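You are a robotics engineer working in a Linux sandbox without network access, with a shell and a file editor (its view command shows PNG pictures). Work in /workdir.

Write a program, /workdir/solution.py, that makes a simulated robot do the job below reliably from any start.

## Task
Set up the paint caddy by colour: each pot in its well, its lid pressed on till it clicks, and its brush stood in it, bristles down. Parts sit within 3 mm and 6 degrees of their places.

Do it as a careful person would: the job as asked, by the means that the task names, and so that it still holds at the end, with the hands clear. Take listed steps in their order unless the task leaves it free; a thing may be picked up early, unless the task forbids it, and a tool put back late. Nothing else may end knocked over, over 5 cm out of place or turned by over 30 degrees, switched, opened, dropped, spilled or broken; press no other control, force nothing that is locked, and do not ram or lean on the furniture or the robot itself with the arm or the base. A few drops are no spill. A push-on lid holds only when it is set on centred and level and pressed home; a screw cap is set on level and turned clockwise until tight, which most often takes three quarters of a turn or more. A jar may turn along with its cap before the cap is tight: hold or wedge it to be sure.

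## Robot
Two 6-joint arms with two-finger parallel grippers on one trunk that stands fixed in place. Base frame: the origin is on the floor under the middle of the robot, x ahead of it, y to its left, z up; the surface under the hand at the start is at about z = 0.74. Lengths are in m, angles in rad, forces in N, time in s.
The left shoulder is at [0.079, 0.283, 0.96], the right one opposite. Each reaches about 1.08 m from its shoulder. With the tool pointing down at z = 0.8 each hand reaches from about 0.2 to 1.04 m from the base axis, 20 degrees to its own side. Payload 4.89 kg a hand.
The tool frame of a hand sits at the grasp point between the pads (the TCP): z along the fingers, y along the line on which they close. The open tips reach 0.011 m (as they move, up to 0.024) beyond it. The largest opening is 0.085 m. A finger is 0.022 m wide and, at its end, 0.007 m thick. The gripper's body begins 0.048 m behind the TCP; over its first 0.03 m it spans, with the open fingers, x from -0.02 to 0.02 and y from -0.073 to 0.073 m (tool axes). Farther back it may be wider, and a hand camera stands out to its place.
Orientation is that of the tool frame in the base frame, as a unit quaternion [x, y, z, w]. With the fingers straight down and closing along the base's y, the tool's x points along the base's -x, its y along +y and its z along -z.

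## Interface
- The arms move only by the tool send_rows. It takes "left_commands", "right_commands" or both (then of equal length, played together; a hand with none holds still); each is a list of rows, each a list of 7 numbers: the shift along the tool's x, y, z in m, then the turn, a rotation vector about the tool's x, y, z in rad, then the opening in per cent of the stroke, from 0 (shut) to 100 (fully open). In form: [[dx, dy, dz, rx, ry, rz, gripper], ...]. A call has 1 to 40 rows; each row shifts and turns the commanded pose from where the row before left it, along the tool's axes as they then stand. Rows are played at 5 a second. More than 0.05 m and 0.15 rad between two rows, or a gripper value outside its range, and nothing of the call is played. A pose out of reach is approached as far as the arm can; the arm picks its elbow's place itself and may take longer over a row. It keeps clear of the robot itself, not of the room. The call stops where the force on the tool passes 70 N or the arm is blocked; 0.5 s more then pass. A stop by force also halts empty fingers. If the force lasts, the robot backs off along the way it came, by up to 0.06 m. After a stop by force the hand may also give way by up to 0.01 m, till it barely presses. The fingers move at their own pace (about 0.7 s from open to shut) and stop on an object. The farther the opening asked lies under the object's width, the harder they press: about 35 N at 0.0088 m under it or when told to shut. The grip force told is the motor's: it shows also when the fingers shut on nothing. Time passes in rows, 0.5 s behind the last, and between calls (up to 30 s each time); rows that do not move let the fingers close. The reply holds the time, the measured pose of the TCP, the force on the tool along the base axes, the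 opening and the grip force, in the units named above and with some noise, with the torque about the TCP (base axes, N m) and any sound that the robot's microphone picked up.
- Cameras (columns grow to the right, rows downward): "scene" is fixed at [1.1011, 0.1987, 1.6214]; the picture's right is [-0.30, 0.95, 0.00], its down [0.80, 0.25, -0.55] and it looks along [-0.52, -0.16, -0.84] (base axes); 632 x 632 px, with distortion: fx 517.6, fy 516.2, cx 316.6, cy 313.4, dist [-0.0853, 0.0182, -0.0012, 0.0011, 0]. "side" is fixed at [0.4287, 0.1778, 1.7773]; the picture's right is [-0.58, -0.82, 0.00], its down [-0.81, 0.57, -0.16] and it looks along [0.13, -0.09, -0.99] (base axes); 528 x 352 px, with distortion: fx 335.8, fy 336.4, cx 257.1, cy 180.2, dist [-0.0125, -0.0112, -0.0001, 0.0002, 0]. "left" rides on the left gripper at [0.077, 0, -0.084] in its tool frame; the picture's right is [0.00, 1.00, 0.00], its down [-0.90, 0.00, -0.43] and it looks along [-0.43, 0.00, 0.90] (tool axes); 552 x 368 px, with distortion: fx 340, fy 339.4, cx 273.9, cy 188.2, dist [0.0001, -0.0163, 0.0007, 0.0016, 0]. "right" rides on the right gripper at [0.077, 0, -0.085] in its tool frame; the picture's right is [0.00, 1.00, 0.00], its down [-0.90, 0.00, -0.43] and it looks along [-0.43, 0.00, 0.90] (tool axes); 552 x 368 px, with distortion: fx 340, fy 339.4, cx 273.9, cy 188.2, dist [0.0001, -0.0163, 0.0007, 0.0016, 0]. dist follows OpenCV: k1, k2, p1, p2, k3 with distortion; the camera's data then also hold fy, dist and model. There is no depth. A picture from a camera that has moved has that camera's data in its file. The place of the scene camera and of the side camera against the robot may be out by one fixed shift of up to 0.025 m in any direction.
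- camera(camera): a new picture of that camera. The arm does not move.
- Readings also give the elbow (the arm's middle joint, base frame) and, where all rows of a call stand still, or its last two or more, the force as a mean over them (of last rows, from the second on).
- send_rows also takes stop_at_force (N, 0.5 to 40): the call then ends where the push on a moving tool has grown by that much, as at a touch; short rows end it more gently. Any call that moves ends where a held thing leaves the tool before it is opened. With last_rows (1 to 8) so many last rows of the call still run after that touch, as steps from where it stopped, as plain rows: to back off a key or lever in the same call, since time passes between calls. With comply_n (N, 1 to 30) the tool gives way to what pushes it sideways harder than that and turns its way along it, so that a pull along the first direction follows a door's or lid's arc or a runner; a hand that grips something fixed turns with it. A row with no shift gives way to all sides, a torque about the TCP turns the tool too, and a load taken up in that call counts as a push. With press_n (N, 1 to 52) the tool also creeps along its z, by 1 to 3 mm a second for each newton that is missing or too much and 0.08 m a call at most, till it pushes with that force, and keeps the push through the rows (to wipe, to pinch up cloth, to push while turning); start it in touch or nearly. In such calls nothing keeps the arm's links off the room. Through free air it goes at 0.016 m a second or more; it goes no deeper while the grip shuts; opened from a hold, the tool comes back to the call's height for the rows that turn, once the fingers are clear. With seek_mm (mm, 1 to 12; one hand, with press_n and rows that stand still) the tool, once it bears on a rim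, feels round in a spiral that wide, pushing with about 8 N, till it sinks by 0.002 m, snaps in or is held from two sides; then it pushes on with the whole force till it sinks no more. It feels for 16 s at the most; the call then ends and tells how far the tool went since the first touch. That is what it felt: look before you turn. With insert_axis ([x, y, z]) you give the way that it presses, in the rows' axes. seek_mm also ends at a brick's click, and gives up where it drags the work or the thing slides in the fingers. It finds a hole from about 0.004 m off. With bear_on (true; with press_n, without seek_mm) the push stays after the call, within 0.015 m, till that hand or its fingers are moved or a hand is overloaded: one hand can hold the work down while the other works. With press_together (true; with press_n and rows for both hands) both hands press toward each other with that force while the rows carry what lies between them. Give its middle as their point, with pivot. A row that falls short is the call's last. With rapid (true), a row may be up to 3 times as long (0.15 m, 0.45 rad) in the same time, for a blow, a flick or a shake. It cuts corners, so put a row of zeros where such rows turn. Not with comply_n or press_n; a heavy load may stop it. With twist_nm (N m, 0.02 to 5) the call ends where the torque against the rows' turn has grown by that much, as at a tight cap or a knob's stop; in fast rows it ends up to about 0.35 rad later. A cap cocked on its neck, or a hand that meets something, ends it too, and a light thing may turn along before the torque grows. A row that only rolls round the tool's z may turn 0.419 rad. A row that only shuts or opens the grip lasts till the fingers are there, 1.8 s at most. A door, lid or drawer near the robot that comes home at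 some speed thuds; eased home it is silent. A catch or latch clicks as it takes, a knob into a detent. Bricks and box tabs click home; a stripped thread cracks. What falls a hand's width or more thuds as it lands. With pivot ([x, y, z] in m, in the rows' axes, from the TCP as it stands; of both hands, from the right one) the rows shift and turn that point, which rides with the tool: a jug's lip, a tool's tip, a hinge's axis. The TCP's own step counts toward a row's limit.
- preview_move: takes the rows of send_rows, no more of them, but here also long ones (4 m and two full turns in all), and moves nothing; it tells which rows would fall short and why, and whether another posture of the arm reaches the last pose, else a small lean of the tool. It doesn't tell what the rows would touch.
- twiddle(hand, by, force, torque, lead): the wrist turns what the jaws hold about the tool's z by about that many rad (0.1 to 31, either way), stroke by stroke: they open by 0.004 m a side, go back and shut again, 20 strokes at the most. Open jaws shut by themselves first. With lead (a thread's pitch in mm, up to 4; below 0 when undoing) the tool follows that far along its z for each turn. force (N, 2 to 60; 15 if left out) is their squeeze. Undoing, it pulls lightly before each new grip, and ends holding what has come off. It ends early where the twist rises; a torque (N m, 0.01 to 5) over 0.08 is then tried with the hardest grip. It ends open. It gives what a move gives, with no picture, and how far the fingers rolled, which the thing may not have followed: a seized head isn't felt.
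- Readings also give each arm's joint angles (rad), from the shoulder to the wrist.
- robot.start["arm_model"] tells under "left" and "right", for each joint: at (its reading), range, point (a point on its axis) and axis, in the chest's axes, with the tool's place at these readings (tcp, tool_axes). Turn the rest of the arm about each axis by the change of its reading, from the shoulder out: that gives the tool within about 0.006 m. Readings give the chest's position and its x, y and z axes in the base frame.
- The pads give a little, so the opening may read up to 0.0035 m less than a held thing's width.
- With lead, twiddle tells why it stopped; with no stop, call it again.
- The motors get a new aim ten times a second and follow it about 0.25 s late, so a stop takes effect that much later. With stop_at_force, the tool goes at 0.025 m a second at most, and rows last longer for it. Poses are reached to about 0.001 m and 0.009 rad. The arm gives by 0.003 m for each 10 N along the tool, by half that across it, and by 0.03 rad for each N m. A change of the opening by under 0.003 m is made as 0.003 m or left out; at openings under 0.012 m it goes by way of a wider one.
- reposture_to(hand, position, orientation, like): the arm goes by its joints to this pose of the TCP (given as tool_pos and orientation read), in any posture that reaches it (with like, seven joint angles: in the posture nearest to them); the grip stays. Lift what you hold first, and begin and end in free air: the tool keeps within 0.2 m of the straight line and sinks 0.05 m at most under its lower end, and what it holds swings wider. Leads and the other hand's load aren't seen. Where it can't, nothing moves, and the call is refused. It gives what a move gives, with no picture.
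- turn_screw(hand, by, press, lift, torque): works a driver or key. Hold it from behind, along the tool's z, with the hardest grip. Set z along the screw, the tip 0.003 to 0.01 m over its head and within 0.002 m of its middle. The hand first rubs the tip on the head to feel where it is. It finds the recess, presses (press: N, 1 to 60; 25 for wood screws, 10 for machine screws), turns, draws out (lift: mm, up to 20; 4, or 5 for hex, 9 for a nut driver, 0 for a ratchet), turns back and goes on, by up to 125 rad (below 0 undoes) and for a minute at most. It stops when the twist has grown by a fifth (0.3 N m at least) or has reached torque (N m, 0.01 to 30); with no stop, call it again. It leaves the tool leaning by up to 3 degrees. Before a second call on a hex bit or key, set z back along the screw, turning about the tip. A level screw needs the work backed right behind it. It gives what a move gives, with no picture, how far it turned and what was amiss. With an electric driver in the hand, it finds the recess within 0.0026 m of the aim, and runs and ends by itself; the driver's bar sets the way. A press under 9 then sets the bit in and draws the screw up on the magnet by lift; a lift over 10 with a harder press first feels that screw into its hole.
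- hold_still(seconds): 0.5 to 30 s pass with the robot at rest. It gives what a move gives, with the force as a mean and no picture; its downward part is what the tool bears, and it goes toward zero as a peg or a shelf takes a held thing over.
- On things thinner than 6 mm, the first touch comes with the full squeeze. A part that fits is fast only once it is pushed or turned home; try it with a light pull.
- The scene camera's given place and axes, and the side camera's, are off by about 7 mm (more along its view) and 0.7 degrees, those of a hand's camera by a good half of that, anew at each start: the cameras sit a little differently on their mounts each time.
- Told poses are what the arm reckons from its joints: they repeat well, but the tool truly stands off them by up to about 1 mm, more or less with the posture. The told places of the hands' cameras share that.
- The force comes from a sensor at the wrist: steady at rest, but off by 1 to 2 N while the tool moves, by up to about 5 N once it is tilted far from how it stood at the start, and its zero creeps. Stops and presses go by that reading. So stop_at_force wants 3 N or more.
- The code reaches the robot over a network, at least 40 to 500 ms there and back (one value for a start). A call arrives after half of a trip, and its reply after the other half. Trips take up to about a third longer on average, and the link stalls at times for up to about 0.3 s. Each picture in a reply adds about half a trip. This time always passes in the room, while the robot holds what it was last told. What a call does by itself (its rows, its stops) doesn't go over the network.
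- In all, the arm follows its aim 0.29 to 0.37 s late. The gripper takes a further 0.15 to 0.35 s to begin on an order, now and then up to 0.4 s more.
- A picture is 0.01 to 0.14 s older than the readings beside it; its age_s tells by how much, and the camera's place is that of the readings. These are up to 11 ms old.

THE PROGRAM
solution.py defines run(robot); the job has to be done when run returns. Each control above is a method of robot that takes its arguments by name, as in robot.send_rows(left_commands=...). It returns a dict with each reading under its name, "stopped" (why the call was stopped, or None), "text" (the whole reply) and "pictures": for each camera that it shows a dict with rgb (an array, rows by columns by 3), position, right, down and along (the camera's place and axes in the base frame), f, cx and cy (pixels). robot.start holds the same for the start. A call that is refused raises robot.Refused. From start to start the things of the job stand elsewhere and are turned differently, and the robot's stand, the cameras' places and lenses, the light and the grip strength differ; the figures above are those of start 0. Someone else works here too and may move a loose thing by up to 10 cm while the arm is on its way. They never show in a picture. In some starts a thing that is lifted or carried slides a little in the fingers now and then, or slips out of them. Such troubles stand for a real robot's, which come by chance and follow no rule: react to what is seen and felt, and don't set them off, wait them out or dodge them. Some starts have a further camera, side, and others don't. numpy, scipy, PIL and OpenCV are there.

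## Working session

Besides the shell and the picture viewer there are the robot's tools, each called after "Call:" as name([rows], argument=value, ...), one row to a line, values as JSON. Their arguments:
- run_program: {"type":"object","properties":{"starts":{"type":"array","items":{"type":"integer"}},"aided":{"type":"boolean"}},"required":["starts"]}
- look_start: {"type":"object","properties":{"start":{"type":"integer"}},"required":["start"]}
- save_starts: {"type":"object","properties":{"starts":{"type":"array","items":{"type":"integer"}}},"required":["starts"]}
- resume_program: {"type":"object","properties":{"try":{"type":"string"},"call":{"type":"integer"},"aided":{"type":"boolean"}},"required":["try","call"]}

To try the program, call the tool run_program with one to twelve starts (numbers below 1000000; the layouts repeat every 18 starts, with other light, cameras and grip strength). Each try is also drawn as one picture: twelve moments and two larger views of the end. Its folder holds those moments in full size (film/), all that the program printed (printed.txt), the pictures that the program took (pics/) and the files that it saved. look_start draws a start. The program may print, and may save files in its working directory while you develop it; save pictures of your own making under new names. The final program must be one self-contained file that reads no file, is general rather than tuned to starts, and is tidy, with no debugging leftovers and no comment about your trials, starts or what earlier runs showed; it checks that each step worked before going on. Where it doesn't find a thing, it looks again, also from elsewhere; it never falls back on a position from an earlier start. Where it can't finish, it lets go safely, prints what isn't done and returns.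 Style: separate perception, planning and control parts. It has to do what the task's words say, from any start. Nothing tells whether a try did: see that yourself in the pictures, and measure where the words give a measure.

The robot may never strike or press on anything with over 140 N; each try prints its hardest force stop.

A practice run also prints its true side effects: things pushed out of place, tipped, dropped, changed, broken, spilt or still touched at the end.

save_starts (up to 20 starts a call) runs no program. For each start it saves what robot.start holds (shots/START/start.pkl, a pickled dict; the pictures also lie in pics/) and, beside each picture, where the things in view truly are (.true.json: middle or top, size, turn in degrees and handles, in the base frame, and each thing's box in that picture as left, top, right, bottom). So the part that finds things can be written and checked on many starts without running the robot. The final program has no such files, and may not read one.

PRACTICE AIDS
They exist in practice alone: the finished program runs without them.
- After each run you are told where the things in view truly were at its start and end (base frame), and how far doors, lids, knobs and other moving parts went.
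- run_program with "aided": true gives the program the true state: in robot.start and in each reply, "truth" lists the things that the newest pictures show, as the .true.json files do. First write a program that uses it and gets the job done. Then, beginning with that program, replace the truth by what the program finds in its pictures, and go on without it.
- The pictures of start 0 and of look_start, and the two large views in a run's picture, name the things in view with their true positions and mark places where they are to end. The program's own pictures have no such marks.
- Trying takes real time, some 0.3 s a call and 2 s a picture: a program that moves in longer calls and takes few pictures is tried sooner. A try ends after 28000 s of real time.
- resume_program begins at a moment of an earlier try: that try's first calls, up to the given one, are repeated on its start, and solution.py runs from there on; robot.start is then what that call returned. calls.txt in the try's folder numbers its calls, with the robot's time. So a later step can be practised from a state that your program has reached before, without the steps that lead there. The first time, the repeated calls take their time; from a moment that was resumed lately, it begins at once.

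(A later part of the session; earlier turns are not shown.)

Call:
run_program(starts=[83,90,91,92], aided=true)

```text
start 83: the program ran to its end; ended at 1410 s after 847 calls; force stops 0; side effects: none; picture: runs/025_start83/film.png
truly, at the start (base frame, m): paint caddy middle [0.715, 0.031, 0.753], turned 178.0 degrees; red paint pot middle [0.698, 0.206, 0.767], turned 67.0 degrees; red chubby brush middle [0.775, -0.26, 0.817], turned -108.0 degrees; yellow paint pot middle [0.714, 0.491, 0.767], turned 61.0 degrees; yellow chubby brush middle [0.816, -0.134, 0.817], turned -108.0 degrees; blue paint pot middle [0.507, -0.127, 0.767], turned -108.0 degrees; blue chubby brush middle [0.788, -0.218, 0.817], turned -108.0 degrees; orange paint pot middle [0.703, 0.312, 0.767], turned -128.0 degrees; orange chubby brush middle [0.761, -0.302, 0.817], turned -108.0 degrees; green paint pot middle [0.617, 0.453, 0.767], turned -134.0 degrees; green chubby brush middle [0.802, -0.176, 0.817], turned -108.0 degrees; red funnel lid middle [0.637, -0.236, 0.751], turned 95.0 degrees; yellow funnel lid middle [0.622, -0.134, 0.751], turned 120.0 degrees; blue funnel lid middle [0.807, 0.286, 0.751], turned 96.0 degrees; orange funnel lid middle [0.514, -0.281, 0.751], turned -75.0 degrees; green funnel lid middle [0.528, 0.27, 0.751], turned -20.0 degrees
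truly, at the end (base frame, m): paint caddy middle [0.715, 0.031, 0.753], turned 178.0 degrees; red paint pot middle [0.803, -0.01, 0.773], turned 53.0 degrees; red chubby brush middle [0.802, -0.011, 0.821], turned -153.0 degrees; yellow paint pot middle [0.715, -0.006, 0.773], turned 22.0 degrees; yellow chubby brush middle [0.715, -0.006, 0.821], turned 90.0 degrees; blue paint pot middle [0.627, -0.002, 0.773], turned -94.0 degrees; blue chubby brush middle [0.627, -0.002, 0.821], turned 104.0 degrees; orange paint pot middle [0.762, 0.067, 0.773], turned 76.0 degrees; orange chubby brush middle [0.761, 0.067, 0.821], turned -170.0 degrees; green paint pot middle [0.674, 0.07, 0.773], turned -171.0 degrees; green chubby brush middle [0.673, 0.07, 0.821], turned -145.0 degrees; red funnel lid middle [0.803, -0.01, 0.804], turned 173.0 degrees; yellow funnel lid middle [0.715, -0.006, 0.804], turned 126.0 degrees; blue funnel lid middle [0.627, -0.002, 0.804], turned 88.0 degrees; orange funnel lid middle [0.762, 0.067, 0.804], turned -75.0 degrees; green funnel lid middle [0.674, 0.07, 0.804], turned -42.0 degrees
Setback: the orange pot has slipped (practice drop).
Setback: the red lid has slipped (practice drop).
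Setback: the orange brush has slipped (practice drop).
Setback: the yellow brush has slipped (practice drop).
Setback: the blue brush has slipped (practice drop).
Setback: the yellow brush does not stand right in its place.
The caddy is set up.
calls 847 robot time 1410.1 cpu 99

start 90: the program ran to its end; ended at 1326 s after 769 calls; force stops 0; side effects: none; picture: runs/025_start90/film.png
truly, at the start (base frame, m): paint caddy middle [0.61, 0.0, 0.753], turned -90.0 degrees; red paint pot middle [0.549, 0.217, 0.767], turned -107.0 degrees; red chubby brush middle [0.745, -0.291, 0.817], turned -95.0 degrees; yellow paint pot middle [0.748, 0.211, 0.767], turned -67.0 degrees; yellow chubby brush middle [0.755, -0.159, 0.817], turned -95.0 degrees; blue paint pot middle [0.489, -0.19, 0.767], turned -159.0 degrees; blue chubby brush middle [0.748, -0.247, 0.817], turned -95.0 degrees; orange paint pot middle [0.671, 0.26, 0.767], turned -9.0 degrees; orange chubby brush middle [0.741, -0.334, 0.817], turned -95.0 degrees; green paint pot middle [0.579, 0.368, 0.767], turned 83.0 degrees; green chubby brush middle [0.752, -0.203, 0.817], turned -95.0 degrees; red funnel lid middle [0.574, -0.325, 0.751], turned -125.0 degrees; yellow funnel lid middle [0.59, -0.213, 0.751], turned 164.0 degrees; blue funnel lid middle [0.743, 0.116, 0.751], turned -13.0 degrees; orange funnel lid middle [0.472, -0.332, 0.751], turned 6.0 degrees; green funnel lid middle [0.466, 0.29, 0.751], turned -84.0 degrees
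truly, at the end (base frame, m): paint caddy middle [0.61, 0.0, 0.753], turned -90.0 degrees; red paint pot middle [0.648, 0.088, 0.773], turned -114.0 degrees; red chubby brush middle [0.647, 0.088, 0.821], turned -147.0 degrees; yellow paint pot middle [0.648, 0.0, 0.773], turned -81.0 degrees; yellow chubby brush middle [0.648, 0.0, 0.821], turned -155.0 degrees; blue paint pot middle [0.647, -0.089, 0.773], turned -157.0 degrees; blue chubby brush middle [0.647, -0.089, 0.821], turned 153.0 degrees; orange paint pot middle [0.572, 0.045, 0.773], turned -34.0 degrees; orange chubby brush middle [0.572, 0.046, 0.821], turned -40.0 degrees; green paint pot middle [0.572, -0.044, 0.773], turned 45.0 degrees; green chubby brush middle [0.571, -0.045, 0.821], turned -80.0 degrees; red funnel lid middle [0.648, 0.088, 0.804], turned -20.0 degrees; yellow funnel lid middle [0.648, 0.0, 0.804], turned 53.0 degrees; blue funnel lid middle [0.647, -0.089, 0.804], turned -34.0 degrees; orange funnel lid middle [0.572, 0.045, 0.804], turned 43.0 degrees; green funnel lid middle [0.572, -0.044, 0.804], turned -113.0 degrees
Setback: the yellow lid has slipped (practice drop).
Setback: the red lid has slipped (practice drop).
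Setback: the orange brush has slipped (practice drop).
Setback: the blue brush does not stand right in its place.
The caddy is set up.
calls 769 robot time 1325.8 cpu 93

start 91: the program ran to its end; ended at 1239 s after 709 calls; force stops 0; side effects: none; picture: runs/025_start91/film.png
truly, at the start (base frame, m): paint caddy middle [0.651, 0.043, 0.753], turned -80.0 degrees; red paint pot middle [0.516, 0.308, 0.767], turned 176.0 degrees; red chubby brush middle [0.781, -0.319, 0.817], turned -77.0 degrees; yellow paint pot middle [0.71, 0.476, 0.767], turned 8.0 degrees; yellow chubby brush middle [0.751, -0.19, 0.817], turned -77.0 degrees; blue paint pot middle [0.504, 0.051, 0.767], turned 80.0 degrees; blue chubby brush middle [0.771, -0.276, 0.817], turned -77.0 degrees; orange paint pot middle [0.624, 0.25, 0.767], turned 6.0 degrees; orange chubby brush middle [0.791, -0.362, 0.817], turned -77.0 degrees; green paint pot middle [0.61, 0.334, 0.767], turned -88.0 degrees; green chubby brush middle [0.761, -0.233, 0.817], turned -77.0 degrees; red funnel lid middle [0.66, -0.186, 0.751], turned 38.0 degrees; yellow funnel lid middle [0.478, -0.094, 0.751], turned 166.0 degrees; blue funnel lid middle [0.758, 0.319, 0.751], turned -74.0 degrees; orange funnel lid middle [0.543, -0.215, 0.751], turned 86.0 degrees; green funnel lid middle [0.543, 0.465, 0.751], turned 118.0 degrees
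truly, at the end (base frame, m): paint caddy middle [0.652, 0.043, 0.753], turned -80.0 degrees; red paint pot middle [0.673, 0.136, 0.773], turned 161.0 degrees; red chubby brush middle [0.674, 0.136, 0.821], turned 35.0 degrees; yellow paint pot middle [0.689, 0.05, 0.773], turned -121.0 degrees; yellow chubby brush middle [0.689, 0.049, 0.821], turned 19.0 degrees; blue paint pot middle [0.704, -0.036, 0.773], turned 77.0 degrees; blue chubby brush middle [0.704, -0.038, 0.821], turned 20.0 degrees; orange paint pot middle [0.607, 0.081, 0.773], turned -9.0 degrees; orange chubby brush middle [0.607, 0.082, 0.821], turned 59.0 degrees; green paint pot middle [0.621, -0.007, 0.773], turned -80.0 degrees; green chubby brush middle [0.62, -0.007, 0.821], turned 14.0 degrees; red funnel lid middle [0.673, 0.136, 0.804], turned 60.0 degrees; yellow funnel lid middle [0.689, 0.05, 0.804], turned -179.0 degrees; blue funnel lid middle [0.704, -0.036, 0.804], turned -99.0 degrees; orange funnel lid middle [0.607, 0.081, 0.804], turned 117.0 degrees; green funnel lid middle [0.621, -0.007, 0.804], turned 71.0 degrees
Setback: the yellow pot has slipped (practice drop).
Setback: the green pot has slipped (practice drop).
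Setback: the green brush has slipped (practice drop).
Setback: the orange brush has slipped (practice drop).
The caddy is set up.
calls 709 robot time 1239.1 cpu 71

start 92: the program ran to its end; ended at 1525 s after 942 calls; force stops 0; side effects: none; picture: runs/025_start92/film.png
truly, at the start (base frame, m): paint caddy middle [0.761, 0.019, 0.753], turned -6.0 degrees; red paint pot middle [0.619, 0.188, 0.767], turned -62.0 degrees; red chubby brush middle [0.942, -0.352, 0.817], turned -87.0 degrees; yellow paint pot middle [0.86, 0.357, 0.767], turned -11.0 degrees; yellow chubby brush middle [0.935, -0.22, 0.817], turned -87.0 degrees; blue paint pot middle [0.679, -0.246, 0.767], turned 171.0 degrees; blue chubby brush middle [0.94, -0.308, 0.817], turned -87.0 degrees; orange paint pot middle [0.831, 0.238, 0.767], turned -86.0 degrees; orange chubby brush middle [0.944, -0.396, 0.817], turned -87.0 degrees; green paint pot middle [0.761, 0.277, 0.767], turned 97.0 degrees; green chubby brush middle [0.937, -0.264, 0.817], turned -87.0 degrees; red funnel lid middle [0.777, -0.261, 0.751], turned 86.0 degrees; yellow funnel lid middle [0.837, -0.183, 0.751], turned 177.0 degrees; blue funnel lid middle [0.92, 0.26, 0.751], turned 94.0 degrees; orange funnel lid middle [0.65, -0.38, 0.751], turned 132.0 degrees; green funnel lid middle [0.62, 0.288, 0.751], turned -22.0 degrees
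truly, at the end (base frame, m): paint caddy middle [0.761, 0.019, 0.753], turned -6.0 degrees; red paint pot middle [0.678, 0.067, 0.773], turned -177.0 degrees; red chubby brush middle [0.678, 0.067, 0.821], turned -57.0 degrees; yellow paint pot middle [0.765, 0.057, 0.773], turned -35.0 degrees; yellow chubby brush middle [0.764, 0.056, 0.821], turned -72.0 degrees; blue paint pot middle [0.853, 0.047, 0.773], turned -167.0 degrees; blue chubby brush middle [0.852, 0.046, 0.821], turned -139.0 degrees; orange paint pot middle [0.713, -0.012, 0.773], turned 70.0 degrees; orange chubby brush middle [0.713, -0.013, 0.821], turned -125.0 degrees; green paint pot middle [0.8, -0.023, 0.773], turned -56.0 degrees; green chubby brush middle [0.802, -0.022, 0.821], turned 127.0 degrees; red funnel lid middle [0.678, 0.067, 0.804], turned 86.0 degrees; yellow funnel lid middle [0.765, 0.057, 0.804], turned -38.0 degrees; blue funnel lid middle [0.853, 0.047, 0.804], turned 87.0 degrees; orange funnel lid middle [0.713, -0.012, 0.804], turned 162.0 degrees; green funnel lid middle [0.8, -0.023, 0.804], turned 67.0 degrees
Setback: the red pot has slipped (practice drop).
Setback: the green pot has slipped (practice drop).
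Setback: the green pot has slipped out of the fingers.
Setback: the orange pot has slipped (practice drop).
Setback: the green lid has slipped (practice drop).
Setback: the yellow lid has slipped (practice drop).
Setback: the red lid has slipped (practice drop).
Setback: the green brush has slipped (practice drop).
The caddy is set up.
calls 942 robot time 1524.6 cpu 106
```

```bash
cd /workdir; cp -r src src_v3d; sed -n 1,500p src/b_see.py
```

```text
# =============================================================================================
# Perception
# =============================================================================================

WOOD, PLAIN, HIDDEN = 5, 6, 7
HUES = {"red": (-20, 7), "orange": (7, 25), "yellow": (41, 70), "green": (90, 165),
        "blue": (200, 250)}
PAINT = {"red": (0.96, 0.19, 0.19), "orange": (1.17, 0.42, 0.16), "yellow": (1.2, 0.98, 0.2),
         "green": (0.24, 0.7, 0.28), "blue": (0.22, 0.43, 1.03)}


def tint(rgb):
    return rgb - np.mean(rgb, axis=-1, keepdims=True)


def nearest_colour(rgb):
    """The paint whose hue is nearest to that of a pixel value, however pale or dark it is."""
    return max(PAINT, key=lambda colour: dot(tint(rgb), unit(tint(PAINT[colour]))))


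def finger_corners(tool, width):
    tip, half = tip_depth(width), width / 2
    pad = grid((-0.014, 0.014), (half - 0.003, half + 0.015), (tip - 0.04, tip + 0.004))
    link = grid((-0.02, 0.02), (half - 0.003, half + 0.04), (tip - 0.065, tip - 0.032))
    return [tool.to_base(box * [1, side, 1]) for box in (pad, link) for side in (-1, 1)]


def part_corners(part, margin=0.001):
    rim = (part.shape.radius + margin) * circle(16) @ turn_onto(UP, part.axis).T
    return np.vstack([part.at(-margin) + rim, part.at(part.shape.height + margin) + rim])


def face_points(card):
    shares = grid(np.linspace(-1, 1, 7), np.linspace(-1, 1, 41), [1])
    points = card.centre + shares * card.half_size @ card.axes.T
    return points[points[:, 2] > TABLE_Z + 0.005]


class View:
    """A hand camera's picture, white-balanced and sorted into colours."""

    def __init__(self, picture, tool, width, mount, white=None):
        self.tool, self.width = tool, width
        self.focal = np.array([picture["f"], picture.get("fy", picture["f"])])
        self.centre = np.array([picture["cx"], picture["cy"]])
        self.distortion = np.array(picture.get("dist", np.zeros(5)), float)
        u, _, vt = np.linalg.svd(np.array([picture[k] for k in ("right", "down", "along")]).T)
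        self.told = Pose(np.array(picture["position"], float), u @ vt)
        self.remount(mount)

        rgb = picture["rgb"].astype(np.float32)
        self.white = self._white(rgb, white)
        self.rgb = cv2.GaussianBlur(rgb, (0, 0), 0.6) / self.white
        self.brightness = self.rgb.max(axis=2)
        self.fingers = self._cover(finger_corners(tool, width))
        self.labels = self._labels()

    def remount(self, mount):
        """Correct the told camera pose by a shift and a turn in its own axes."""
        self.eye = self.told.position + self.told.axes @ mount[:3]
        self.axes = self.told.axes @ turn_by(mount[3:])

    @staticmethod
    def _white(rgb, before):
        pixels = rgb[::4, ::4].reshape(-1, 3)
        top = pixels.max(axis=1)
        grey = pixels[(pixels.min(axis=1) > 0.78 * top) & (top > 70)]
        if before is None:
            return np.median(grey if len(grey) else pixels, axis=0)
        if len(grey) < 0.2 * len(pixels):
            return before
        return before * np.median(grey / before)

    def _labels(self):
        hue, saturation, value = cv2.split(
            cv2.cvtColor(cv2.GaussianBlur(self.rgb, (0, 0), 0.6), cv2.COLOR_RGB2HSV))
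        hue = np.where(hue > 300, hue - 360, hue)
        labels = np.where(self.fingers, HIDDEN, PLAIN).astype(np.uint8)
        tinted = (saturation > 0.25) & (saturation * value > 0.06)
        labels[tinted & (hue > 25) & (hue < 45)] = WOOD
        for index, colour in enumerate(COLOURS):
            low, high = HUES[colour]
            least = 0.47 if colour == "yellow" else 0.33
            labels[tinted & (hue > low) & (hue <= high) & (saturation > least)] = index
        return labels

    def _cover(self, bodies):
        """The pixels that some convex bodies cover."""
        mask = np.zeros(self.brightness.shape, np.uint8)
        for corners in bodies:
            cv2.fillConvexPoly(mask, cv2.convexHull(self.project(corners).astype(np.int32)), 1)
        return mask > 0

    def hide(self, part):
        self.labels[self._cover([part_corners(part)])] = HIDDEN

    def ignoring(self, parts, card, colour):
        """A copy that hides the card, and these parts except where colour lies in front of them."""
        bodies = [part_corners(part, 0.003) for part in parts]
        alike = [body for body, part in zip(bodies, parts)
                 if norm(unit(np.array(PAINT[part.colour])) - unit(np.array(PAINT[colour]))) < 0.2]
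        alike += [face_points(card)] if card else []
        hidden = self._cover(alike) | self._cover(bodies) & (self.labels != COLOURS.index(colour))
        view = copy(self)
        view.labels = np.where(hidden, HIDDEN, self.labels)
        return view

    def share_in_sight(self, poses, points, width, held):
        """The share of some points that this camera would see from each of several tool poses.

        held is what the fingers hold, placed as if the tool stood where it did for this picture.
        """
        bodies = finger_corners(self.tool, width) + ([part_corners(held)] if held else [])
        clear = ~self._cover(bodies)
        return self._lookup(clear, self.tool.to_base(poses.to_tool(points)), False).mean(axis=-1)

    def project(self, points):
        local = (points - self.eye) @ self.axes
        flat = np.clip(local[..., :2] / np.maximum(local[..., 2:], 1e-3), -1.5, 1.5)
        x, y = flat[..., 0], flat[..., 1]
        k1, k2, p1, p2, k3 = self.distortion
        r2 = x * x + y * y
        scale = 1 + r2 * (k1 + r2 * (k2 + r2 * k3))
        bent = np.stack([x * scale + 2 * p1 * x * y + p2 * (r2 + 2 * x * x),
                         y * scale + 2 * p2 * x * y + p1 * (r2 + 2 * y * y)], axis=-1)
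        return bent * self.focal + self.centre

    def rays(self, pixels):
        matrix = np.eye(3)
        matrix[[0, 1], [0, 1]], matrix[:2, 2] = self.focal, self.centre
        flat = cv2.undistortPoints(np.asarray(pixels, float).reshape(-1, 1, 2), matrix,
                                   self.distortion).reshape(-1, 2)
        return unit(np.c_[flat, np.ones(len(flat))] @ self.axes.T)

    def onto_height(self, pixels, z):
        rays = self.rays(pixels)
        return self.eye + rays * ((z - self.eye[2]) / np.minimum(rays[:, 2:], -0.05))

    def pixel_size(self, points):
        """Metres for each pixel at these points."""
        return np.maximum((points - self.eye) @ self.axes[:, 2], 1e-3) / self.focal[0]

    def _lookup(self, image, points, outside):
        column, row = np.moveaxis(np.rint(self.project(points)).astype(int), -1, 0)
        height, width = image.shape
        inside = (column > 0) & (column < width - 1) & (row > 0) & (row < height - 1)
        return np.where(inside, image[row.clip(0, height - 1), column.clip(0, width - 1)], outside)

    def labels_at(self, points):
        return self._lookup(self.labels, points, HIDDEN)

    def fingers_at(self, points):
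        return self._lookup(self.fingers, points, False)

    def brightness_at(self, points):
        return self._lookup(self.brightness, points, 0.0)

    def rgb_at(self, points):
        pixels = self.project(points).astype(np.float32)
        return cv2.remap(self.rgb, pixels[..., 0], pixels[..., 1], cv2.INTER_CUBIC,
                         borderMode=cv2.BORDER_REPLICATE)

    def blobs(self, colour, least=60):
        """The pixels (column, row) of each patch of a colour, with its holes filled."""
        mask = (self.labels == COLOURS.index(colour)).astype(np.uint8)
        mask = cv2.morphologyEx(mask, cv2.MORPH_OPEN, np.ones((3, 3), np.uint8))
        borders, _ = cv2.findContours(mask, cv2.RETR_EXTERNAL, cv2.CHAIN_APPROX_SIMPLE)
        patches = [np.argwhere(cv2.drawContours(0 * mask, [border], 0, 1, cv2.FILLED))[:, ::-1]
                   for border in borders]
        return [pixels for pixels in patches if len(pixels) >= least]


# ---- edges ----------------------------------------------------------------------------------

@dataclass
class Edges:
    """Points where a picture should show an edge, and the way across it, outward."""

    points: np.ndarray
    across: np.ndarray
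    valid: np.ndarray


def _edges(eye, points, tangents, outward, valid):
    across = unit(np.cross(points - eye, tangents))
    return Edges(points, across * np.sign(dot(across, outward))[..., None], valid)


def _eye_frame(feet, axes, eye):
    """The eye's height and distance from each axis, and directions round it from the eye's side."""
    height = dot(eye - feet, axes)
    sideways = eye - feet - height[:, None] * axes + 1e-7 * np.cross(axes, [0.3, 0.9, 0.1])
    toward = unit(sideways)
    beside = np.cross(axes, toward)

    def directions(azimuths):
        cos, sin = np.cos(azimuths)[..., None], np.sin(azimuths)[..., None]
        return (cos * toward[:, None] + sin * beside[:, None],
                cos * beside[:, None] - sin * toward[:, None])

    return height[:, None], norm(sideways)[:, None], directions


def _top_glares(shape, height, distance):
    """Whether the eye sees a flat top at so low an angle that it looks pale."""
    return (height > shape.height) & (height - shape.height < 0.65 * distance) & (not shape.mouths)


def outline_edges(shape, feet, axes, eye, count):
    """The silhouette of a shape in each of several poses."""
    height, distance, directions = _eye_frame(feet, axes, eye)
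    foot, axis = feet[:, None], axes[:, None]
    corners = np.array(shape.profile)
    slopes = unit(np.diff(corners, axis=0))
    normals = np.vstack([(0, -1), slopes[:, ::-1] * (1, -1), (0, 1)])
    pieces = []

    for (r, h), below, above in zip(corners, normals[:-1], normals[1:]):
        steps = max(8, int(count * np.sqrt(r / 0.025)))
        azimuths = (np.arange(steps)[None] + 0.5) * 2 * np.pi / steps
        radial, tangent = directions(azimuths)
        facing = [n[0] * (distance * np.cos(azimuths) - r) + n[1] * (height - h) > 0
                  for n in (below, above)]
        outward = (below + above)[0] * radial + (below + above)[1] * axis
        unclear = _top_glares(shape, height, distance) & (h == shape.height)
        pieces.append((foot + r * radial + h * axis, tangent, outward,
                       (facing[0] != facing[1]) & ~unclear))

    for start, end, slope, n in zip(corners[:-1], corners[1:], slopes, normals[1:-1]):
        steps = int(norm(end - start) * count / 0.2)
        if steps:
            r, h = (start + np.outer((np.arange(steps) + 0.5) / steps, end - start)).T
            cosine = (n[0] * r - n[1] * (height - h)) / (n[0] * distance)
            for side in (-1, 1):
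                radial, _ = directions(side * np.arccos(np.clip(cosine, -1, 1)))
                pieces.append((foot + r[:, None] * radial + h[:, None] * axis,
                               slope[0] * radial + slope[1] * axis,
                               n[0] * radial + n[1] * axis, np.abs(cosine) < 1))
    return _edges(eye, *(np.concatenate(column, axis=1) for column in zip(*pieces)))


def mouth_edges(shape, feet, axes, eye, count):
    """The rims of a shape's dark openings in each of several poses."""
    height, distance, directions = _eye_frame(feet, axes, eye)
    azimuths = (np.arange(count)[None] + 0.5) * 2 * np.pi / count
    radial, tangent = directions(azimuths)
    pieces = []
    for r, h, n in shape.mouths:
        facing = n[0] * (distance * np.cos(azimuths) - r) + n[1] * (height - h)
        pieces.append((feet[:, None] + r * radial + h * axes[:, None], tangent, radial,
                       facing > 0.05 * np.hypot(height, distance)))
    return _edges(eye, *(np.concatenate(column, axis=1) for column in zip(*pieces)))


def seam_edges(shape, feet, axes, eye, count):
    """The rims at both ends of a shape's coloured part, as far as they face the eye."""
    height, distance, directions = _eye_frame(feet, axes, eye)
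    azimuths = np.linspace(-np.pi, np.pi, count // 2, endpoint=False)[None]
    radial, tangent = directions(azimuths)
    near = (np.abs(azimuths) < 1.0) & (distance > 2 * shape.radius)
    open_top = height - shape.height > 0.25 * distance
    pieces = [(feet[:, None] + r * radial + h * axes[:, None], tangent, radial, valid)
              for (r, h), valid in ((shape.profile[0], near), (shape.profile[-1], near | open_top))]
    return _edges(eye, *(np.concatenate(column, axis=1) for column in zip(*pieces)))


def ring_edges(centre, eye, radius=RING_RADIUS, count=48):
    radial = circle(count)[None]
    return _edges(eye, centre + radius * radial, np.cross(UP, radial), radial,
                  np.ones((1, count), bool))


def trace(view, edges, colour, reach, kind):
    """Seek the real edge up to reach pixels across each expected one.

    At an "outline" the colour ends, at a "ring" it gives way to wood, at a "mouth" it goes from
    dark to light, and at a "seam" it changes in any way.
    Gives the points and directions where one was found, how many metres outward it lies,
    and how many points were in view.
    """
    points, across = edges.points[edges.valid], edges.across[edges.valid]
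    if not len(points):
        return points, across, np.zeros(0), 0
    step, gap = 0.5, 4
    offsets = np.arange(-reach - gap * step, reach + (gap + 0.5) * step, step)
    size = view.pixel_size(points)
    lines = points[:, None] + (offsets * size[:, None])[..., None] * across[:, None]
    rgb, labels = view.rgb_at(lines), view.labels_at(lines)
    change = rgb[:, gap + 2:2 - gap] - rgb[:, gap - 2:-gap - 2]
    inner, outer = labels[:, :-2 * gap], labels[:, 2 * gap:]
    index = COLOURS.index(colour)
    favour = 1.0
    unhidden = (inner != HIDDEN) & (outer != HIDDEN)
    if kind == "mouth":
        strength, allowed = change.sum(axis=2) / np.sqrt(3), unhidden
        favour = np.where(labels[:, 2 * gap + 2:] == index, 6.0, 1.0)
    elif kind == "seam":
        strength, allowed = norm(change), unhidden
    elif kind == "ring":
        strength, allowed = norm(change), (inner == index) & (outer == WOOD)
    else:
        off_colour = norm(unit(rgb) - unit(np.array(PAINT[colour])))
        fades = off_colour[:, 2 * gap:] - off_colour[:, :-2 * gap] > 0.06
        strength = norm(change)
        allowed = fades & unhidden & (outer != index)

    before, here, after = strength[:, :-2], strength[:, 1:-1], strength[:, 2:]
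    peaks = (here >= before) & (here > after) & (here > 0.045) & allowed[:, 1:-1]
    nearness = favour / (1 + (offsets[gap + 1:-gap - 1] / reach) ** 2)
    best = np.arange(len(points)), np.argmax(peaks * here * nearness, axis=1)
    between = 0.5 * (before - after)[best] / np.minimum((before - 2 * here + after)[best], -1e-9)
    distance = (offsets[gap + 1 + best[1]] + step * between) * size
    middle = len(offsets) // 2
    in_view = np.all(labels[:, middle - gap:middle + gap + 1] != HIDDEN, axis=1)
    if kind == "outline":
        in_view &= ~view.fingers_at(lines[:, middle + gap])
    found = peaks[best] & in_view
    return points[found], across[found], distance[found], int(in_view.sum())


def robust_step(jacobian, misfit, spread, so_far, tolerance):
    """Least-squares step that ignores outliers; misfits are in pixels, spread is the prior's."""
    step, weights = np.zeros(len(spread)), np.ones(len(misfit))
    prior = 0.3 / np.asarray(spread) ** 2
    for _ in range(8):
        weighted = jacobian.T * weights
        step = np.linalg.solve(weighted @ jacobian + np.diag(prior),
                               weighted @ misfit - prior * so_far)
        weights = 1 / (1 + ((misfit - jacobian @ step) / tolerance) ** 2) ** 2
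    return step, misfit - jacobian @ step


# ---- pots, lids and brushes -----------------------------------------------------------------

FARTHEST_SHIFT = 0.14

# How freely a fit may shift a part along three axes and turn it about them.
STANDING = (0.01, 0.01, 0.0003, 1e-6, 1e-6, 1e-6)
RACKED = (0.01, 0.01, 0.0003, 0.02, 0.02, 1e-6)
SLIDING = (0.003, 0.003, 0.01, 0.003, 1e-6, 1e-6)
IN_GRIP = (0.003, 0.003, 0.01, 0.003, 0.2, 1e-6)
RESTING = (0.004, 0.004, 0.0005, 0.02, 0.02, 0.05)
ANY_POSE = (0.01, 0.01, 0.01, 0.2, 0.2, 0.2)


@dataclass
class Sighting:
    """A fitted part, and the shares of its edges that the pictures confirm or should have shown."""

    part: Part
    outline: float
    mouth: float
    mouth_missing: float

    @property
    def score(self):
        return self.outline + self.mouth


def fit_part(views, part, spread, axes=np.eye(3), reaches=(6, 4, 2.5, 2.5)):
    """Move a part onto its edges; spread says how freely it shifts and turns about the axes."""
    kinds = [("outline", outline_edges, 1.0),
             ("mouth", mouth_edges, 1.5) if part.shape.mouths else ("seam", seam_edges, 1.0)]
    so_far = np.zeros(6)
    for reach in reaches:
        pivot = part.at(part.shape.grip_height)
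        rows, misfits, origins, in_view = [], [], [], dict.fromkeys(("outline", "mouth", "seam"), 0)
        for view in views:
            for kind, expected, weight in kinds:
                edges = expected(part.shape, part.foot[None], part.axis[None], view.eye, 48)
                points, across, distance, count = trace(view, edges, part.colour, reach, kind)
                scale = weight / view.pixel_size(points)
                rows.append(np.c_[across @ axes, np.cross(points - pivot, across) @ axes]
                            * scale[:, None])
                misfits.append(distance * scale)
                origins += [kind] * len(points)
                in_view[kind] += count
        step, left = robust_step(np.vstack(rows), np.concatenate(misfits), spread, so_far,
                                 0.4 * reach)
        so_far += step
        turn = turn_by(axes @ step[3:])
        part = replace(part, foot=pivot + axes @ step[:3] + turn @ (part.foot - pivot),
                       axis=turn @ part.axis)
    tolerance = max(1.5, 0.0007 / views[0].pixel_size(part.middle))
    confirmed = np.array(origins, str)[np.abs(left) < tolerance]
    outline, mouth = (np.sum(confirmed == kind) for kind in ("outline", "mouth"))
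    mouth_due = max(in_view["mouth"], 30)
    return Sighting(part, outline / max(in_view["outline"], 30), mouth / mouth_due,
                    (in_view["mouth"] - mouth) / mouth_due)


def likeness(view, shape, colour, feet, axes, slack=0.0025, mouths=True):
    """How well the picture agrees with each of several poses of a part, up to 1."""
    index = COLOURS.index(colour)

    def agreement(edges, agrees):
        margin = np.maximum(slack, 2.2 * view.pixel_size(edges.points))[..., None] * edges.across
        inner, outer = edges.points - margin, edges.points + margin
        seen = edges.valid & (view.labels_at(inner) != HIDDEN) & (view.labels_at(outer) != HIDDEN)
        return (np.sum(seen * agrees(inner, outer), axis=1)
                / np.maximum(seen.sum(axis=1), 0.6 * edges.valid.sum(axis=1) + 1))

    def colour_ends(inner, outer):
        return (view.labels_at(inner) == index) * 1.0 - (view.labels_at(outer) == index)

    def darker_inside(inner, outer):
        inside = view.brightness_at(inner)
        return (view.brightness_at(outer) > 1.25 * inside) & (inside < 0.7 * max(PAINT[colour]))

    score = agreement(outline_edges(shape, feet, axes, view.eye, 14), colour_ends)
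    if mouths and shape.mouths:
        mouth = agreement(mouth_edges(shape, feet, axes, view.eye, 16), darker_inside)
        score += (mouth - score) * (0.6 if shape is POT else 0.35)
    return score


def mouth_darkness(view, part):
    """Brightness of a part's opening, as a share of that of its colour in full light."""
    radius, height, _ = part.shape.mouths[0]
    spots = part.at(height) + 0.5 * radius * circle(8) @ turn_onto(UP, part.axis).T
    return np.median(view.brightness_at(spots)) / max(PAINT[part.colour])


def rim_colour(view, part):
    """The paint that the face round a part's opening shows."""
    rim = (part.shape.profile[-1][0] - 0.001) * circle(16) @ turn_onto(UP, part.axis).T
    return nearest_colour(np.median(view.rgb_at(part.at(part.shape.height) + rim[None])[0], axis=0))


def convincing(view, sighting, near, stacked):
    """Whether the picture really shows the part; right where it is expected, less proof will do.

    Stacked, its outline merges with the same colour under it.
    """
    part = sighting.part
    rigour = 0.82 if near is not None and norm(level(part.foot - near)) < 0.004 else 1.0
    if not stacked and sighting.outline < rigour * {POT: 0.25, LID: 0.75, BRUSH: 0.7}[part.shape]:
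        return False
    if part.shape is BRUSH:
        return True
    return (sighting.mouth > rigour * 0.72 and mouth_darkness(view, part) < 0.5
            and rim_colour(view, part) == part.colour)


def find_upright(view, shape, colour, z, near=None, stacked=False):
    """Sightings of an upright part with its foot at height z, the best first."""
    sighted_at = z + (shape.mouths[0][1] if shape.mouths else shape.grip_height)
    cell, spread = (0.002, RACKED) if shape is BRUSH else (0.003, STANDING)
    vague = stacked or shape is BRUSH
    starts = []
    for pixels in view.blobs(colour):
        places = view.onto_height(pixels[::max(1, len(pixels) // 3000)], sighted_at)[:, :2]
        if near is not None:
            places = places[norm(places - near[:2]) < FARTHEST_SHIFT]
        places = np.unique(np.rint(places / cell), axis=0) * cell
        if not 12 < len(places) < 5000:
            continue
        feet = np.c_[places, np.full(len(places), z)]
        score = likeness(view, shape, colour, feet, np.tile(UP, (len(feet), 1)))
        for _ in range(3 if vague else 1):
            if score.max() > (0.3 if vague else 0.6):
                starts.append(feet[score.argmax()])
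                score[norm(feet - starts[-1]) < 0.005] = 0
    if near is not None and shape is BRUSH:
        starts.append(near)
    sightings = [fit_part([view], Part(shape, colour, foot), spread) for foot in starts]
    return sorted((sighting for sighting in sightings if convincing(view, sighting, near, stacked)),
                  key=lambda sighting: -sighting.score)


def shows_handle(views, brush):
    """Whether a standing brush's handle shows in its colour, and ends where it should."""
    def coloured(views, low, high):
        points = brush.at(np.linspace(low, high, 8)[:, None, None]) + 0.004 * circle(6)
        labels = np.array([view.labels_at(points) for view in views])
        return np.sum(labels == COLOURS.index(brush.colour)) / max(np.sum(labels != HIDDEN), 24)

    without = [view.ignoring([brush], None, brush.colour) for view in views]
    return coloured(views, 0.09, 0.135) > 0.65 and coloured(without, 0.148, 0.158) < 0.4


def find_resting(view, expected):
    """A part as it shows from close by, if it still rests where it was; else None."""
    sighting = fit_part([view], expected, RESTING, reaches=(12, 8, 4, 2.5))
    part = sighting.part
    if part.shape is BRUSH:
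        part = replace(part, foot=part.at(dot(expected.middle - part.middle, part.axis)))
    if sighting.score > 0.4 and part.matches(expected, 0.007, 0.15):
        return part
    return expected if part.shape is BRUSH and shows_handle([view], expected) else None


def poses_in_grip(view, expected, options):
    """Feet and axes of a held part after some shifts (across, sideways and down) and pivots."""
    shape, closing = expected.shape, view.tool.axes[:, 1]
    axes = turn_by(options[:, 3:] * closing) @ expected.axis
    shifts = options[:, :3] @ [np.cross(closing, expected.axis), closing, -expected.axis]
    return expected.at(shape.grip_height) + shifts - shape.grip_height * axes, axes
```

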